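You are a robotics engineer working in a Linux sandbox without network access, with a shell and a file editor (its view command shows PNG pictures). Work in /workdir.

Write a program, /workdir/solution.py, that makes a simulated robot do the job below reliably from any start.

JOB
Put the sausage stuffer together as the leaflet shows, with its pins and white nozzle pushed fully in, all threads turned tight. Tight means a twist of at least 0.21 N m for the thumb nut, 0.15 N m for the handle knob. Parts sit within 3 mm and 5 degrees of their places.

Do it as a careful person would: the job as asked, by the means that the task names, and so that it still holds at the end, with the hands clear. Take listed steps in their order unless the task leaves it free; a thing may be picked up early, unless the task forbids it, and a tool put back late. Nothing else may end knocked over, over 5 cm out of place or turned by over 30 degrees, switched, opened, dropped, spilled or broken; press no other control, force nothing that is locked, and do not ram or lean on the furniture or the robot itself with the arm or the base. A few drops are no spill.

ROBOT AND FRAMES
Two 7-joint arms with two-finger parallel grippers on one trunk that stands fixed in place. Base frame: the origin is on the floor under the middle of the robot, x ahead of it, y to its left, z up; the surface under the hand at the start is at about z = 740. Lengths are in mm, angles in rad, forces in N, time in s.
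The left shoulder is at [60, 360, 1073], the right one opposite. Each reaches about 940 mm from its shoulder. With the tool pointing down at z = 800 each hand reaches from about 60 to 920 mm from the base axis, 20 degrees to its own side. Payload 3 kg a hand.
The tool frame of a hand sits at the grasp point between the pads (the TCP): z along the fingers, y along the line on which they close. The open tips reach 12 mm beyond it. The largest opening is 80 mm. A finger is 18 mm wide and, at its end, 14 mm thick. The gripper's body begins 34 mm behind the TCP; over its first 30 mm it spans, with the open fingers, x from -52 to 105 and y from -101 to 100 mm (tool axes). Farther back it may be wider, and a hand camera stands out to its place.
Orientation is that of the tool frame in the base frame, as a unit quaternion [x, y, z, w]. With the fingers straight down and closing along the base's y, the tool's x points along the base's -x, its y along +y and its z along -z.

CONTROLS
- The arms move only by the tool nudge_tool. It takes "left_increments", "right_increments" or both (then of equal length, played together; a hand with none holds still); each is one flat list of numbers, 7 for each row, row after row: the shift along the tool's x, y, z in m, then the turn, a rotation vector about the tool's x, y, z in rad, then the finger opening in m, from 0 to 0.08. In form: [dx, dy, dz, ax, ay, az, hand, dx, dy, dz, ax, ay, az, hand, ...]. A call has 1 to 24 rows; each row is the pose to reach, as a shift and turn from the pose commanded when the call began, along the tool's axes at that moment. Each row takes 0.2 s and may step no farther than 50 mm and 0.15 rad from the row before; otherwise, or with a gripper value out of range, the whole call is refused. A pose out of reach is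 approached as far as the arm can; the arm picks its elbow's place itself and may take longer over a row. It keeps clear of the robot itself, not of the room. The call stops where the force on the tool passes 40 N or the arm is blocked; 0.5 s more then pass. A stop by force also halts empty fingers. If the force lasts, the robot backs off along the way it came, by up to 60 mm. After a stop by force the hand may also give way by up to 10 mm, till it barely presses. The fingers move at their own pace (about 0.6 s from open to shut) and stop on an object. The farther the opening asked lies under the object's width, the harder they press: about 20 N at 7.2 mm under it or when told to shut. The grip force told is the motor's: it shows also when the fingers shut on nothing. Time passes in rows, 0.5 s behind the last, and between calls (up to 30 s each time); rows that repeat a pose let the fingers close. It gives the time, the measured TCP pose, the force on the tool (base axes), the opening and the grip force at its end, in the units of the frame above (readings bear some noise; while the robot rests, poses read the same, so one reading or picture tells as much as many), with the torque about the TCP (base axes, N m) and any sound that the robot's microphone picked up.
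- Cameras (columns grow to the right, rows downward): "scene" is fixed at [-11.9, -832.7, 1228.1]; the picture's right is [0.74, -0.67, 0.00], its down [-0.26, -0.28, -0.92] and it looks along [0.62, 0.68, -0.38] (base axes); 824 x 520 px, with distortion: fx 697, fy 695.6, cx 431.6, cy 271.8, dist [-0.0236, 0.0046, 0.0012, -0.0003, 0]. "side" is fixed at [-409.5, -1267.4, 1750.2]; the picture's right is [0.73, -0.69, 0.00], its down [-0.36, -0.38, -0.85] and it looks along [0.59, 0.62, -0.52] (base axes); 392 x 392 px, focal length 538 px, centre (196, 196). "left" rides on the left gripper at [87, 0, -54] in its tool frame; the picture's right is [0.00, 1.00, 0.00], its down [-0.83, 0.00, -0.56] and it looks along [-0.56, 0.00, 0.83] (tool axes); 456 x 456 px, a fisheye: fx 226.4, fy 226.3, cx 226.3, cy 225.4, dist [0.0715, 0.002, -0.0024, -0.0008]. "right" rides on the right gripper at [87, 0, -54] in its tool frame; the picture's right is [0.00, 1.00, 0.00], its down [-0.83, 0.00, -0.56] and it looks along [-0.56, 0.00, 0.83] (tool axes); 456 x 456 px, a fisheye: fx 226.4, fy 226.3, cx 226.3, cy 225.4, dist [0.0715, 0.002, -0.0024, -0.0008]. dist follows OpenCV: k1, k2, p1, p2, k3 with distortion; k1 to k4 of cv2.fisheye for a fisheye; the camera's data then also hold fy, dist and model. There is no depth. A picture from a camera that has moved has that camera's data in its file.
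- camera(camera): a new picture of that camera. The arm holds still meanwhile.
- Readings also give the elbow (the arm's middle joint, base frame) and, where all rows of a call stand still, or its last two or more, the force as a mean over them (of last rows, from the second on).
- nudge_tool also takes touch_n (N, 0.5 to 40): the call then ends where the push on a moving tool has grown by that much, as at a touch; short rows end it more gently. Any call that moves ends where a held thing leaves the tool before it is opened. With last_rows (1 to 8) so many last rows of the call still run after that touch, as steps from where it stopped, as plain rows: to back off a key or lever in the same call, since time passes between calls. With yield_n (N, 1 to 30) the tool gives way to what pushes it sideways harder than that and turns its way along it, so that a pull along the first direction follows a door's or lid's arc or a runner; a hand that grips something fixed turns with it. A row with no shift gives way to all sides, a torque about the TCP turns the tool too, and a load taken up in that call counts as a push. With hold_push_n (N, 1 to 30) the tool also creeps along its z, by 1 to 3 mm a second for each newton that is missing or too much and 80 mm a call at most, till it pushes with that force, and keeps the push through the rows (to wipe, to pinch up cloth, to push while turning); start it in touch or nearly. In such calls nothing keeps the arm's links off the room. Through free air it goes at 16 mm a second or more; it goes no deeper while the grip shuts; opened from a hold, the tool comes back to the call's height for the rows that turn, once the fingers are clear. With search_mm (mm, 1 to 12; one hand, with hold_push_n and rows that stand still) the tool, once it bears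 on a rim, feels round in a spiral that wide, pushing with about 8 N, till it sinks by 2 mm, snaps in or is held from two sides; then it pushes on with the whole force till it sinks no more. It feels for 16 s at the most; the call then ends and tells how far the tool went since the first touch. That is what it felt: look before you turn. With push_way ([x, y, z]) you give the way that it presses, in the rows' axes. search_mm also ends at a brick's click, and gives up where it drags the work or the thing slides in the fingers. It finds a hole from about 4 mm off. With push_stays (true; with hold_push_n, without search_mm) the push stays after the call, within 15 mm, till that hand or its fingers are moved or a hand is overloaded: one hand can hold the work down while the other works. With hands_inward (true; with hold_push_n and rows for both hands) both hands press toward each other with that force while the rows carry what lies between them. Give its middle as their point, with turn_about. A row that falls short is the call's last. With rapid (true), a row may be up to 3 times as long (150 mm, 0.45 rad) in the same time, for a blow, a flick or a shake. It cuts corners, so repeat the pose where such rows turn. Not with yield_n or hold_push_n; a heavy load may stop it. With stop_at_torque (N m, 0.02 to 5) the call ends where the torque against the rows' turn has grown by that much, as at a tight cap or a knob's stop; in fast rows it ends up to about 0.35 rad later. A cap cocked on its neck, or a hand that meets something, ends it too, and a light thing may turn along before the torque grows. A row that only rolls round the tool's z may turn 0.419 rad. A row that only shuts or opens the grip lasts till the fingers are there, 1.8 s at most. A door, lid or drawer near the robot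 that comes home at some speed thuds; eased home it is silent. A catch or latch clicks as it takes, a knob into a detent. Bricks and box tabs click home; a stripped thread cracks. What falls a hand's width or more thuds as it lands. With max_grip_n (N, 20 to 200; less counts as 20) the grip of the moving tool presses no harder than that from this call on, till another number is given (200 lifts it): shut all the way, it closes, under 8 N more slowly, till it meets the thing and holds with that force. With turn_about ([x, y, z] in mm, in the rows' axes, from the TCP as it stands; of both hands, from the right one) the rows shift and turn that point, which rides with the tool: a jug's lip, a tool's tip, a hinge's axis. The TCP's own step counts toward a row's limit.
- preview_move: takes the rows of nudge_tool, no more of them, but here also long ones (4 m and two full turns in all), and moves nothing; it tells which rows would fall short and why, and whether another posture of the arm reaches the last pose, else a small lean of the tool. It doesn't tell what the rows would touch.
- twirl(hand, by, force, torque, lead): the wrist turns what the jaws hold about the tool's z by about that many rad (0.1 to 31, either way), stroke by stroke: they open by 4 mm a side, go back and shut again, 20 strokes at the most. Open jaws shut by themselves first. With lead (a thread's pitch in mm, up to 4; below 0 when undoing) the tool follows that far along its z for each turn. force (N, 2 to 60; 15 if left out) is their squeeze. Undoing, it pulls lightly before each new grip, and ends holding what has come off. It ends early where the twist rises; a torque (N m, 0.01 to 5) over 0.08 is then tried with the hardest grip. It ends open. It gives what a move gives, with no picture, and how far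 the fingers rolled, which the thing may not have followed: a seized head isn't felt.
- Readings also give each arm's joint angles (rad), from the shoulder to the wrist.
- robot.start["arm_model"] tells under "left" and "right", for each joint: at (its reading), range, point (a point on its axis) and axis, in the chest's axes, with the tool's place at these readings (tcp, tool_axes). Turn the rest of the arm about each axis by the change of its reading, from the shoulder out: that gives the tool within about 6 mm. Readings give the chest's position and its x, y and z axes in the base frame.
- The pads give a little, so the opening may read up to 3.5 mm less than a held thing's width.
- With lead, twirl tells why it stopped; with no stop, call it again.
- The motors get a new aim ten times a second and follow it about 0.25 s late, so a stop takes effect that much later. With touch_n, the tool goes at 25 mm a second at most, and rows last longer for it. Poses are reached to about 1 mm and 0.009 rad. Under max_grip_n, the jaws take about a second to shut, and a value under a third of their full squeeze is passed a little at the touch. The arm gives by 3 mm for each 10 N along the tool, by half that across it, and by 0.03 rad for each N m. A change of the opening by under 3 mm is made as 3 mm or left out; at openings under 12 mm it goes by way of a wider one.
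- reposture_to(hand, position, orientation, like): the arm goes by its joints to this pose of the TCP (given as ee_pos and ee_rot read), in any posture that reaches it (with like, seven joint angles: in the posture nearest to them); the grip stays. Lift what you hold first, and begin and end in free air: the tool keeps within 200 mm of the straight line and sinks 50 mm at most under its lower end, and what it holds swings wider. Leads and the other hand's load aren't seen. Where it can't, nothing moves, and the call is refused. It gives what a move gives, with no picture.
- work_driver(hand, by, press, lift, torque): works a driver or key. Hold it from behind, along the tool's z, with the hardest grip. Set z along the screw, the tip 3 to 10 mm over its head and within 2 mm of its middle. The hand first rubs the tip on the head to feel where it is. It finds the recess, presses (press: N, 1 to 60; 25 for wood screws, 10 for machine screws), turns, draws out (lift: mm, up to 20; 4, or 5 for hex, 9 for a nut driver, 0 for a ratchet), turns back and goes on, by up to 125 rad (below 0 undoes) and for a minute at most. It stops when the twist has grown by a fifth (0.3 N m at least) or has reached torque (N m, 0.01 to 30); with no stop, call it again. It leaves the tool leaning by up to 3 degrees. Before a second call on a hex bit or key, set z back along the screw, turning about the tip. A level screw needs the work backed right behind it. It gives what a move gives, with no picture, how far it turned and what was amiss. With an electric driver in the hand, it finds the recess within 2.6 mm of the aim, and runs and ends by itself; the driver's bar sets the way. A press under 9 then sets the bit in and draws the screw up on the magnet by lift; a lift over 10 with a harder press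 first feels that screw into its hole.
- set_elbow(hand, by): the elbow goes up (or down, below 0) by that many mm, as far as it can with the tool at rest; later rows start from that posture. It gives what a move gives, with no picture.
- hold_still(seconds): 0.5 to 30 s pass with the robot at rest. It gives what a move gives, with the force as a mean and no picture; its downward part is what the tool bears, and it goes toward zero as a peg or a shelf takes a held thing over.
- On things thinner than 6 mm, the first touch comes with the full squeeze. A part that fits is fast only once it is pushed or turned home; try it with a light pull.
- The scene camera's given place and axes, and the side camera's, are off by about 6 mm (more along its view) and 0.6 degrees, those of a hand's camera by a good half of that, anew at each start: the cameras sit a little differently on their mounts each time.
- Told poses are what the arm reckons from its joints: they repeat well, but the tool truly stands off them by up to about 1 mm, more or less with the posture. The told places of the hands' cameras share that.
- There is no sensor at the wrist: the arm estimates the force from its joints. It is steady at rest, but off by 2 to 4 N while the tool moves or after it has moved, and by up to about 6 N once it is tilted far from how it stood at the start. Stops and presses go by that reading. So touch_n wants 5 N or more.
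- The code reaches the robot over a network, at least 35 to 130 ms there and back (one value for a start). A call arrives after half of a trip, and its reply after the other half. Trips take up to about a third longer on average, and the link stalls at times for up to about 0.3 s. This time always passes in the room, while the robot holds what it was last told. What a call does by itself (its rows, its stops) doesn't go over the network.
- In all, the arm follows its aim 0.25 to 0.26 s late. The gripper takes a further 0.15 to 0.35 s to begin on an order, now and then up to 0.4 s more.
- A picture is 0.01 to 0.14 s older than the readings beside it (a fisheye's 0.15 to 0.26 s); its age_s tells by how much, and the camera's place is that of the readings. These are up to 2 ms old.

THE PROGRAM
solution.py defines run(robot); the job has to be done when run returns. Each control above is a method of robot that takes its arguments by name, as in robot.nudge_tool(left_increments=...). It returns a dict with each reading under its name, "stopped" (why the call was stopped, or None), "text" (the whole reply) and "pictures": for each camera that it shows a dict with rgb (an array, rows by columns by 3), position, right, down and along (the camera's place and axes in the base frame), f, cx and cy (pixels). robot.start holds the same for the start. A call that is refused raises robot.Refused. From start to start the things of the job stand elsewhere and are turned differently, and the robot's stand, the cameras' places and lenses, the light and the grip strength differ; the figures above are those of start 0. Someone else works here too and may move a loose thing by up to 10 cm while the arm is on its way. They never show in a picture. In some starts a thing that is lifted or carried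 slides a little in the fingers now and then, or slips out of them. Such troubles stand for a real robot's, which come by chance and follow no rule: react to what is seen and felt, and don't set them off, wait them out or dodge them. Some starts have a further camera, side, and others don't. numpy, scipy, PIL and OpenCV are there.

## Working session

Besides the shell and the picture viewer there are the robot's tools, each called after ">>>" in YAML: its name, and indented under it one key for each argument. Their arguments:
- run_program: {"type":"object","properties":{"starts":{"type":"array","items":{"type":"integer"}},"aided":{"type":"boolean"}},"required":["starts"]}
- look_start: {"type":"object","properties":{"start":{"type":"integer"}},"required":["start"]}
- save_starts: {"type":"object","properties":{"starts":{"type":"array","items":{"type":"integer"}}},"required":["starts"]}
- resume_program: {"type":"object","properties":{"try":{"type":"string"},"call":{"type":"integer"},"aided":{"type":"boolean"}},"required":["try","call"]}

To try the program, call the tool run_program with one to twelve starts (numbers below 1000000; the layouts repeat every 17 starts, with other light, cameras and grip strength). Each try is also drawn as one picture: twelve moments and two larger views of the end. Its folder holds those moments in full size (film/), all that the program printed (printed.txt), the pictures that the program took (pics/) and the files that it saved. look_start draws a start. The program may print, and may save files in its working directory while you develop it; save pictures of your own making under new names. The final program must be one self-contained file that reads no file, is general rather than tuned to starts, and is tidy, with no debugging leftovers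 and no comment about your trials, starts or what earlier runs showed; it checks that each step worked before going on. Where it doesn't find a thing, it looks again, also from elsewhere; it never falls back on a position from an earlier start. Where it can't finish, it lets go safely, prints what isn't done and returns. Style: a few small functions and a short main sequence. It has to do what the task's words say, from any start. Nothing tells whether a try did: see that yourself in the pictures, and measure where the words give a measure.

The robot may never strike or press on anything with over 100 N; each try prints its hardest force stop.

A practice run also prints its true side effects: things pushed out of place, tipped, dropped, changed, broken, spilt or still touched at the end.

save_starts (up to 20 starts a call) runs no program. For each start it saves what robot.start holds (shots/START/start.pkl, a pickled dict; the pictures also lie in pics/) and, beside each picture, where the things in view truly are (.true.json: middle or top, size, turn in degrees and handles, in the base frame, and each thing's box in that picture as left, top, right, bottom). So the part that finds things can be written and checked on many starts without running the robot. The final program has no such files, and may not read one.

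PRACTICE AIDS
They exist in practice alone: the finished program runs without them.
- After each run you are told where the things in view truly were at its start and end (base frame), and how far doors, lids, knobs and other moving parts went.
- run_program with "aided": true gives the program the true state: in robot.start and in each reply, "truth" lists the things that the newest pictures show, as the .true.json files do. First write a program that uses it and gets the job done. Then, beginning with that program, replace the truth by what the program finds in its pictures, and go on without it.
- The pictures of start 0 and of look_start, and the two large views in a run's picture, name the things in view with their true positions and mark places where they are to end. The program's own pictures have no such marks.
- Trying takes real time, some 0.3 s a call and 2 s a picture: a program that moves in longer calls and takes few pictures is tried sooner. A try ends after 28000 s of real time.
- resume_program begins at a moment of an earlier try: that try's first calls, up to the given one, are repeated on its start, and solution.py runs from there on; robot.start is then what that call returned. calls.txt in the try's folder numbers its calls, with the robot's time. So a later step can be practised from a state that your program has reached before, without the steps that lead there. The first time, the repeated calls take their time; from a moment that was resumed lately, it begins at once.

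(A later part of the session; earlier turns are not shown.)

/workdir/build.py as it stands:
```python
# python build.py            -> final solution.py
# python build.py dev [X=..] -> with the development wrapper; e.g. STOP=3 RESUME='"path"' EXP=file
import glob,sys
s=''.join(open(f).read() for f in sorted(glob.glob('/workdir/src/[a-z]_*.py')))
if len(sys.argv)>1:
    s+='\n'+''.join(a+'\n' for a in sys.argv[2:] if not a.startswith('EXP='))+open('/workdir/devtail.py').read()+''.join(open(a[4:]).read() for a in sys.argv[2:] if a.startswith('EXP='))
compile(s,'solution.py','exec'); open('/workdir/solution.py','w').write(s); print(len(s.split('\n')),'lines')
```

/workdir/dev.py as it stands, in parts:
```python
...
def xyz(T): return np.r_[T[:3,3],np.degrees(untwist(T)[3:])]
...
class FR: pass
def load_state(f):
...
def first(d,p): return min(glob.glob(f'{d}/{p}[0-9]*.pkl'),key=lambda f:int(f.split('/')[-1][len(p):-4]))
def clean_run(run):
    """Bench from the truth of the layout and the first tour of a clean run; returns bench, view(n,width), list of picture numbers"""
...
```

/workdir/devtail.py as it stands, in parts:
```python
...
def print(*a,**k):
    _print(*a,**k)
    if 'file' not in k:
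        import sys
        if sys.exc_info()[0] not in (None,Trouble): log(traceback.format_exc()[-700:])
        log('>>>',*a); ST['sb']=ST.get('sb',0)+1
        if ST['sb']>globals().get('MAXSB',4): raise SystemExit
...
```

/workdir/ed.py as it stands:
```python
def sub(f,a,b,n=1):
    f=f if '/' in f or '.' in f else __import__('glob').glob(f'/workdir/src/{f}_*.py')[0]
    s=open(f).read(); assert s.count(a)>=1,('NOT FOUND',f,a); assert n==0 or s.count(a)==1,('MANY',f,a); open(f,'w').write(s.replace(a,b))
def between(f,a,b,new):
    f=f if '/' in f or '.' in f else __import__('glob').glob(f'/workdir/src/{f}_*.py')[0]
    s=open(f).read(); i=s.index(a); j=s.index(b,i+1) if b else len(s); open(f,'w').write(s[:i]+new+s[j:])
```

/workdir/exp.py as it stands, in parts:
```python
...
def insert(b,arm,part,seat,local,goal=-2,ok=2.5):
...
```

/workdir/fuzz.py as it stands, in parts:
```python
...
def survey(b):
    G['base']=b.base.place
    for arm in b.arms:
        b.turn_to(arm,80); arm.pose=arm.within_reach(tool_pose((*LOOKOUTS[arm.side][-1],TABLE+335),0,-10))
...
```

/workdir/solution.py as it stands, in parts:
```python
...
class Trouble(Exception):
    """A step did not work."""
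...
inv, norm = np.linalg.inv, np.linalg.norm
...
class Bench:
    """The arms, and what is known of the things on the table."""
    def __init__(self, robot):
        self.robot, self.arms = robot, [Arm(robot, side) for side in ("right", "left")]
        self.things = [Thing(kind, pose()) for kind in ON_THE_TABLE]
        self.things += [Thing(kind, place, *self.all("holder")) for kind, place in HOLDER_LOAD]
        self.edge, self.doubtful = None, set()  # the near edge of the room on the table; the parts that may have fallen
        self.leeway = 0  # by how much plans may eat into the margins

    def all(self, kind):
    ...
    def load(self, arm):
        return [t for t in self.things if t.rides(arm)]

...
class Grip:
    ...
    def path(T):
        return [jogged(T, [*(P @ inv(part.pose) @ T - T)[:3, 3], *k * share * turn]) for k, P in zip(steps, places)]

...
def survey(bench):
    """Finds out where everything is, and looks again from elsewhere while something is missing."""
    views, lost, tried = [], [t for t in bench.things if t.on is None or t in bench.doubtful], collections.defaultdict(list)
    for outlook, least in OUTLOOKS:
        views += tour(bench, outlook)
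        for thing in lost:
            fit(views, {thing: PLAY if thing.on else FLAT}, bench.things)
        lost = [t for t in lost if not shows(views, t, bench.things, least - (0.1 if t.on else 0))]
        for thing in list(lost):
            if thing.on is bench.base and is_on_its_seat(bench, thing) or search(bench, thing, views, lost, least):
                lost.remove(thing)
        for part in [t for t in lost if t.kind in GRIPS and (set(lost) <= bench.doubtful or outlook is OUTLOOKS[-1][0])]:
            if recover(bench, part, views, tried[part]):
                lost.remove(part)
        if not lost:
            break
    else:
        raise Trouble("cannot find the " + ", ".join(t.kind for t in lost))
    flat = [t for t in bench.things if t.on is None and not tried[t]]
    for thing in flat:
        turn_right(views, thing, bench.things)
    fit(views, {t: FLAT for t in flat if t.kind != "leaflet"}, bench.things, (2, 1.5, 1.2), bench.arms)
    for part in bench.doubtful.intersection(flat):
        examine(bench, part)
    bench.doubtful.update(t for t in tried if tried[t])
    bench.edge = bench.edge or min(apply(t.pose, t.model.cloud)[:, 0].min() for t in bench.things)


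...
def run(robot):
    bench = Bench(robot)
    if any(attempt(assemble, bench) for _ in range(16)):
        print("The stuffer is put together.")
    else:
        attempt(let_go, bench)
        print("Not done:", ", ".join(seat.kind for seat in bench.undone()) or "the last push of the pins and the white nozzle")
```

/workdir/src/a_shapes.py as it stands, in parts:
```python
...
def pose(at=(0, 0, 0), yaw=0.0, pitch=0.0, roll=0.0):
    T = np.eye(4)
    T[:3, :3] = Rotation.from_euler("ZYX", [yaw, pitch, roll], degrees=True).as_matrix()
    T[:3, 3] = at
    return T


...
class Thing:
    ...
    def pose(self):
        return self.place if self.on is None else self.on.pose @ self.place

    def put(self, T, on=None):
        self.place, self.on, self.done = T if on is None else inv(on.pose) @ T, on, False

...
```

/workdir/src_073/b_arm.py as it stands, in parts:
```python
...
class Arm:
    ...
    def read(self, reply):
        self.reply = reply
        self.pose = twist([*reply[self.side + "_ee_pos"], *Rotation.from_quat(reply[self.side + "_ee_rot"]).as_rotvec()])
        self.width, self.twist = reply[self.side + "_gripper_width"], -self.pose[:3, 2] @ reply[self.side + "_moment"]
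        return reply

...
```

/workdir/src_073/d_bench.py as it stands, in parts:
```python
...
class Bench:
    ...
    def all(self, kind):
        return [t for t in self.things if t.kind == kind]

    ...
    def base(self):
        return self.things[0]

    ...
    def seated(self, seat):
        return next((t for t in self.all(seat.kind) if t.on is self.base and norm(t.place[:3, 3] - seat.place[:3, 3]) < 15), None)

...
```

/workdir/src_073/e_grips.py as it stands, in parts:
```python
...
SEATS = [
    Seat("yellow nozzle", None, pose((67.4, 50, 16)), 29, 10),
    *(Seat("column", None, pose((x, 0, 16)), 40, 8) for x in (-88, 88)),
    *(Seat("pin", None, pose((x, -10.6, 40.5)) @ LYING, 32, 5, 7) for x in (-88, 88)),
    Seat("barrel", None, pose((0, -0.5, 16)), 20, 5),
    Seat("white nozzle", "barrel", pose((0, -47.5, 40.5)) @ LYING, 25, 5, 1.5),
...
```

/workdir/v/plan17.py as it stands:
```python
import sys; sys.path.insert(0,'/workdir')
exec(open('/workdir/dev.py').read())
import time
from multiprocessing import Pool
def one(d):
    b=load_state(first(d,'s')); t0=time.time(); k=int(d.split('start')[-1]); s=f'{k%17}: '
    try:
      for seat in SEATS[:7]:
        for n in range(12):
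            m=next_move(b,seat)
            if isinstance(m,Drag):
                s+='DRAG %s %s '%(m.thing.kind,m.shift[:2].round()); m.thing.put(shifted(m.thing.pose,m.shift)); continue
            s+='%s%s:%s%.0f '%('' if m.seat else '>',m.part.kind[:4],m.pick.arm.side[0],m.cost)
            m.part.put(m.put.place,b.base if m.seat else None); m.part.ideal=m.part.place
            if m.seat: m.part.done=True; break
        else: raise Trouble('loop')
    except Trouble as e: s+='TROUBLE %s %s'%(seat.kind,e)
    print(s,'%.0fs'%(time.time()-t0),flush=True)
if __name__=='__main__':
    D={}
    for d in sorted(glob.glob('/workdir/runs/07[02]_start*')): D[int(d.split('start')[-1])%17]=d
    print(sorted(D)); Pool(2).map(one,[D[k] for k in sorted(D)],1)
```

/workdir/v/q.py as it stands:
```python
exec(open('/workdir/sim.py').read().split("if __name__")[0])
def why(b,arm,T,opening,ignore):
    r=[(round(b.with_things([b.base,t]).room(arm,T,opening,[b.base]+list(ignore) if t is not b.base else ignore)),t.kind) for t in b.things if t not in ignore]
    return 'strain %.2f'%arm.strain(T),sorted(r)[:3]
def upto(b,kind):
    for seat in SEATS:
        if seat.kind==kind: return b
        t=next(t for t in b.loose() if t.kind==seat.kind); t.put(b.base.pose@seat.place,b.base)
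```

```bash
cd /workdir && cat > v/a13.py <<'EOF'
exec(open('/workdir/v/plan17.py').read().split("if __name__")[0].replace("b=load_state(first(d,'s'));","b=B;"))
d=[d for d in sorted(glob.glob('/workdir/runs/07[02]_start*')) if int(d.split('start')[-1])%17==2][-1]
F=sorted(glob.glob(d+'/s*.pkl'),key=lambda f:int(f.split('/s')[-1][:-4]))
for f in F:
    B=load_state(f)
    if B.seated(SEATS[0]): break
    last=f
B=load_state(last); print(last,xyz(B.base.pose),xyz(B.all('holder')[0].pose))
B.base.put(pose((572.09,-89.33,740),124.93)); one(d)
EOF
export OMP_NUM_THREADS=1; python v/a13.py; sed -n 262,349p src/f_plan.py
```

```text
/workdir/runs/070_start70/s180.pkl [ 588.21 -108.15  740.      0.      0.    123.83] [ 655.64  151.52  740.     -0.     -0.   -126.04]
2: >bar:l10 >nut:l7 DRAG base [-30  30] yell:l2 colu:l1 colu:l0 >pin:l11 pin:l7 >pin:l19 pin:l3 barr:r2 whit:l4  17s
            moved = move and Thing(part.kind, move.place)
            yield move and raising(bench.with_things(others + [moved]), moved) and move

    return raising(bench, part) or next(filter(None, slides()), None)


def in_the_way(bench, point, possible):
    """The loose part near a point that keeps something from being possible."""
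    near = sorted(bench.loose(), key=lambda t: t.model.distance(apply(inv(t.pose), [point + UP * 60]))[0])[:6]
    for count in range(len(near)):
        for blocker in near[count:]:
            if possible(bench.with_things([t for t in bench.things if t is not blocker and t not in near[:count]])):
                return blocker


def put_aside(bench, part, away, depth=3):
    """A move that takes the part away from these points, or that makes it possible to pick it."""
    if part and depth:
        return transfer(bench, part, away) or put_aside(
            bench, in_the_way(bench, part.pose[:3, 3], lambda fewer: part in fewer.things and any(pick_holds(fewer, part))),
            [*away, part.pose[:3, 3]], depth - 1) or drag_free(bench, part, 1) or drag_free(bench, part, 2)


def toppled_move(bench):
    """A move that gets a heavy part that has fallen over nearer to standing again."""
    for part in bench.loose():
        if part.kind in TOPPLED and abs(part.pose[2, 2]) < 0.5:
            at = apply(part.pose, part.model.middle)
            return stand_up(bench, part) or put_aside(
                bench, in_the_way(bench, at, lambda fewer: part in fewer.things and stand_up(fewer, part)), [at])


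def base_move(bench):
    """If some seat is out of reach: a move that clears the base's way, or the drag by its ring to a better place."""
    base = bench.base
    fixed = bench.with_things([t for t in bench.things if t not in bench.loose()])
    for shift in sorted(map(np.array, itertools.product(range(-270, 91, 30), range(-210, 211, 30), [0])), key=norm):
        path = [shifted(base.pose, k * shift) for k in np.linspace(0.25, 1, 4)]
        if shift.any() and (path[-1][0, 3] < bench.edge + 75 or min(gap_round(fixed, base, P, 12) for P in path) < 12):
            continue
        contact = base.pose[:3, 3] + 24 * unit(shift) + UP * 29.5
        dragging = functools.partial(drag, thing=base, contact=contact, shift=shift, slack=12, ignore=[base])
        if (not shift.any() or dragging(fixed)) and all(is_open(later, seat) for seat, later in stages(fixed, path[-1])):
            if not shift.any():
                return None
            blocker = next((t for t in bench.loose() if min(t.model.gap(base.model, inv(t.pose) @ P, 20) for P in path) < 20), None)
            blocker = blocker or not dragging(bench) and in_the_way(bench, contact, dragging)
            move = put_aside(bench, blocker, [P[:3, 3] for P in path]) if blocker else dragging(bench)
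            if move:
                return move


def early_move(bench):
    """A move that rescues a part which the growing stuffer would hem in."""
    for part in bench.loose():
        if not any(pick_holds(stage_of(bench, part)[1], part)):
            move = put_aside(bench, part, [bench.base.pose[:3, 3]])
            if move:
                return move


def hand_over(bench, part):
    """The part's transfer; where the room for a good one is lacking, a move that makes such room."""
    def is_good(move):
        return move and move.cost < DETOUR

    move = transfer(bench, part)
    if move and not is_good(move) and rest_of(part.kind, part.pose) == 0:
        blocker = in_the_way(bench, MIDDLE, lambda fewer: part in fewer.things and is_good(transfer(fewer, part)))
        return put_aside(bench, blocker, [MIDDLE]) or move
    return move


def seat_move(bench, seat):
    """The move that fills the seat, or one that prepares for that."""
    parts, middle = [t for t in bench.loose() if t.kind == seat.kind], bench.base.pose[:3, 3]
    if not is_open(bench, seat):
        place = (bench.base.pose @ seat.place)[:3, 3]
        return put_aside(bench, in_the_way(bench, place, lambda fewer: is_open(fewer, seat)), [middle, place])
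    return (cheapest(direct(bench, part, seat) for part in parts) or cheapest(hand_over(bench, part) for part in parts)
            or cheapest(put_aside(bench, part, [middle]) for part in parts))


def next_move(bench, seat):
    move = toppled_move(bench) or base_move(bench) or early_move(bench) or seat_move(bench, seat)
    if not move:
        raise bench.stuck("no way to bring the %s to its place" % seat.kind)
    return move
```

```bash
cd /workdir && cat > v/e6.py <<'EOF'
from ed import *
sub('d','''        self.leeway = 0  # by how much plans may eat into the margins
''','''        self.leeway, self.vain_searches = 0, 0  # by how much plans may eat into the margins; surveys in a row that failed
''')
sub('g','''    else:
        raise Trouble("cannot find the " + ", ".join(t.kind for t in lost))
''','''    bench.vain_searches = bench.vain_searches + 1 if lost else 0
    if lost:
        raise Trouble("cannot find the " + ", ".join(t.kind for t in lost))
''')
sub('i','for _ in range(16)):','for _ in range(16) if bench.vain_searches < 4):')
EOF
PYTHONPATH=. python v/e6.py; cat > v/a14.py <<'EOF'
import sys; sys.path.insert(0,'/workdir')
exec(open('/workdir/dev.py').read())
import time
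run=sys.argv[1]; b0,view,N=clean_run(run); r=FR(); r.start=pickle.load(open('/workdir/shots/0/start.pkl','rb')); b=Bench(r); b.arms=b0.arms
def tour(bench,o): return b0.tour
t0=time.time(); survey(b); print(run,time.time()-t0)
for t in b.things:
    if t.on is None:
        u=min(b0.all(t.kind),key=lambda u:norm((u.pose-t.pose)[:3,3])); print(t.kind,xyz(inv(u.pose)@t.pose)[[0,1,4,5]].round(1),end='; ')
EOF
export OMP_NUM_THREADS=1; (python v/a14.py 073_start97; python v/a14.py 073_start90) & timeout 200 python fuzz.py 7; wait; python build.py; awk 'length>140' solution.py | wc -l; diff clean_073.py solution.py
```

```text
073_start97 11.61017632484436
base [-0.  0.  0. -0.]; leaflet [ 1.6 18.7  0.  -5.2]; holder [-0.  0.  0. -0.]; cover [-0.  0.  0. 81.]; plunger [ 0.  0.  0. 30.]; barrel [-0.  -0.   0.   0.1]; bar [  -0.    0.   -0. -180.]; pin [-0.   0.   0.1  0. ]; pin [0. 0. 0. 0.]; knob [  0.  -0.   0. 108.]; handle [ -0.   0.   0. 180.]; nut [-0.  0.  0. 88.]; nut [ 0.1  0.1  0.  80. ]; 073_start90 11.548030853271484
base [ 0. -0.  0.  0.]; leaflet [-9.1 24.4  0.   6.4]; holder [-0. -0.  0. -0.]; cover [-0.  0.  0.  8.]; plunger [-0. -0.  0. 69.]; barrel [-0.  0.  0. -0.]; bar [  0.  -0.   0. 180.]; pin [ 0.   0.  -0.1 -0. ]; pin [-0.1  0.   0.1  0. ]; knob [-0.  -0.1  0.  82. ]; handle [ 0.  0.  0. -0.]; nut [  0.1  -0.1   0.  147. ]; nut [-0.1 -0.2  0.   6. ]; 2076 lines
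0
208c208
<                     *(Box((x, x + 8), (-53, -12), (6, 26), seen=False) for x in (-50, 27))),
---
>                     *(Box((x, x + 8), (-53, -12), (6, 26), seen=False) for x in (-50, 27)), Round(4, (30, 57), (58, 37.5), seen=False)),
216c216
<                     Round(14.5, (41, 72), (0, 24.5), LYING, paint="steel"), Round(10.8, (72, 72), (0, 24.5), LYING)),
---
>                     Round(14.5, (41, 72), (0, 24.5), LYING, paint="steel"), Round(10.8, (72, 72), (0, 24.5), LYING, paint="steel")),
222,223c222,224
<     "nut": Model(Round(15.6, (8.5, 21.6), paint="black"), Round((9, 15), (3.5, 8.5), seen=False, paint="dark"), Round(9, (0, 3.5))),
<     "knob": Model(Round(13.8, (8.5, 23.4), paint="orange"), Round((9, 13.5), (4, 8.5), seen=False), Round(9, (0, 4))),
---
>     "nut": Model(Round(15.6, (8.5, 21.6), paint="black"), Round((9, 15), (3.5, 8.5), seen=False, paint="dark"), Round(9, (0, 3.5)),
>                  Round(4.1, (0, 0))),
>     "knob": Model(Round(13.8, (8.5, 23.4), paint="orange"), Round((9, 13.5), (4, 8.5), seen=False), Round(9, (0, 4)), Round(4.1, (0, 0))),
227c228
< LOOKALIKES = {"barrel": [pose(yaw=yaw) for yaw in range(0, 360, 4)], "pin": [pose(), pose((0, 0, 34), pitch=180)]}
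---
> LOOKALIKES = {"barrel": [pose(yaw=yaw) for yaw in range(0, 360, 2)], "pin": [pose(), pose((0, 0, 34), pitch=180)]}
836a838,841
>     def likeliest(best):
>         """What is nearly round looks alike from all sides, so it is tried in every direction."""
>         return {heading(T[:, 2]) // 40: T for T in reversed(best)}.values() if part.kind in ("nut", "knob") else best[:3]
> 
840c845
<     found = [rated(T, (0, 1, 5), FLAT) for (_, on_table), best in ways.items() for T in best[:3 * on_table]]
---
>     found = [rated(T, (0, 1, 5), FLAT) for (_, on_table), best in ways.items() if on_table for T in likeliest(best)]
893c898
<         self.leeway = 0  # by how much plans may eat into the margins
---
>         self.leeway, self.vain_searches = 0, 0  # by how much plans may eat into the margins; surveys in a row that failed
1540a1546,1557
> def is_in_the_holder(bench, part, views):
>     """Finds out whether a part has slid back into a free place of the holder."""
>     holder, before = *bench.all("holder"), (part.place, part.on)
>     for kind, place in HOLDER_LOAD:
>         if kind == part.kind and not any(t.on is holder and norm(t.place - place) < 10 for t in bench.things):
>             part.place, part.on = place, holder
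>             if shows(views, part, bench.things, 0.52):
>                 return True
>     part.place, part.on = before
>     return False
> 
> 
1563c1580,1581
<             if thing.on is bench.base and is_on_its_seat(bench, thing) or search(bench, thing, views, lost, least):
---
>             is_at_hand = is_on_its_seat(bench, thing) if thing.on is bench.base else is_in_the_holder(bench, thing, views)
>             if is_at_hand or search(bench, thing, views, lost, least):
1570c1588,1589
<     else:
---
>     bench.vain_searches = bench.vain_searches + 1 if lost else 0
>     if lost:
1591c1610
<     """Tells the front of a thing from its back, by where its steel end shows."""
---
>     """Tells the front of a thing from its back, by where its steel end shows. The edges of the barrel's spout then tell exactly."""
1593,1597c1612,1619
<         turns, body = LOOKALIKES[thing.kind], thing.reduced(shape for shape in thing.model.shapes if shape.paint != "steel")
<         cover = [body if t is thing else t for t in things]
<         ends = [apply(thing.pose @ T, thing.model.painting("steel")[0]) for T in turns]
<         ratings = [np.mean([(view.likeness(end, "steel") - 0.25) * view.sees(end, cover) for view in views]) for end in ends]
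<         thing.place = thing.place @ turns[np.argmax([ratings[0] + 0.02, *ratings[1:]])]
---
>         places = [thing.place @ T for T in LOOKALIKES[thing.kind]]
>         body, end = (thing.reduced(s for s in thing.model.shapes if (s.paint == "steel") == is_end) for is_end in (False, True))
>         cover, probes = [body if t is thing else t for t in things], [apply(T, end.model.painting("steel")[0]) for T in places]
>         ratings = [np.mean([(view.likeness(probe, "steel") - 0.25) * view.sees(probe, cover) for view in views]) for probe in probes]
>         end.place = places[np.argmax([ratings[0] + 0.02, *ratings[1:]])]
>         if thing.kind == "barrel" and max(ratings) > 0:
>             try_places(end, [T for T, rating in zip(places, ratings) if rating > 0.5 * max(ratings)], views, [*cover, end])
>         thing.place = end.place
1669a1692,1694
> # A pin or a barrel that sticks turns in the fingers, and a nut may slip down beside its thread.
> FEWER_PECKS = {"pin": [(0, y) for y in (0, 0, 1.8, -1.8)], "barrel": [(x, 0) for x in (0, 0, 1.8, -1.8)],
>                "nut": PECKS[:10], "knob": PECKS[:10]}
1789c1814
<     """A pin that sticks turns in the fingers, so it gets few tries. A bar that meets a stud tips, so each try starts above the studs."""
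---
>     """A bar that meets a stud tips, so each try starts above the studs."""
1793c1818
<     return push_in(bench, part, seat, [(0, y) for y in (0, 0, 1.8, -1.8)] if seat.kind == "pin" else PECKS)
---
>     return push_in(bench, part, seat, FEWER_PECKS.get(seat.kind, PECKS))
1813c1838,1839
<     """Grips a pin or the nozzle again and pushes it in, till it is seen to go no farther."""
---
>     """Grips a pin or the nozzle again and pushes it in, till it is seen to go no farther. The more pushes it has
>     withstood, the more of what seems to be left is put down to the barrel's play."""
1819c1845
<     for rise in (0, 0, 0, 1, -1, 2, 0):
---
>     for rise, within in zip((0, 0, 0, 1, -1, 2, 0), (4, 4, 4, 5, 6, 7, 8)):
1823c1849
<         if before - 1 < left < 4:
---
>         if before - 1 < left < within:
1828a1855
>             arm.mishaps.append(hold.tool)
2044c2071
<     if any(attempt(assemble, bench) for _ in range(16)):
---
>     if any(attempt(assemble, bench) for _ in range(16) if bench.vain_searches < 4):
```

```bash
cd /workdir && export OMP_NUM_THREADS=1; (timeout 170 python -u fuzz.py 3 &  timeout 170 python -u fuzz.py 4; wait) 2>&1 | cut -c1-300; cp solution.py clean_074.py
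```

```text
3 states/12 ok n20 32s ~barr[ 651 -446] strain:l:tighten:knob
4 states/13 ok n22 54s ~barr[472  35]
```

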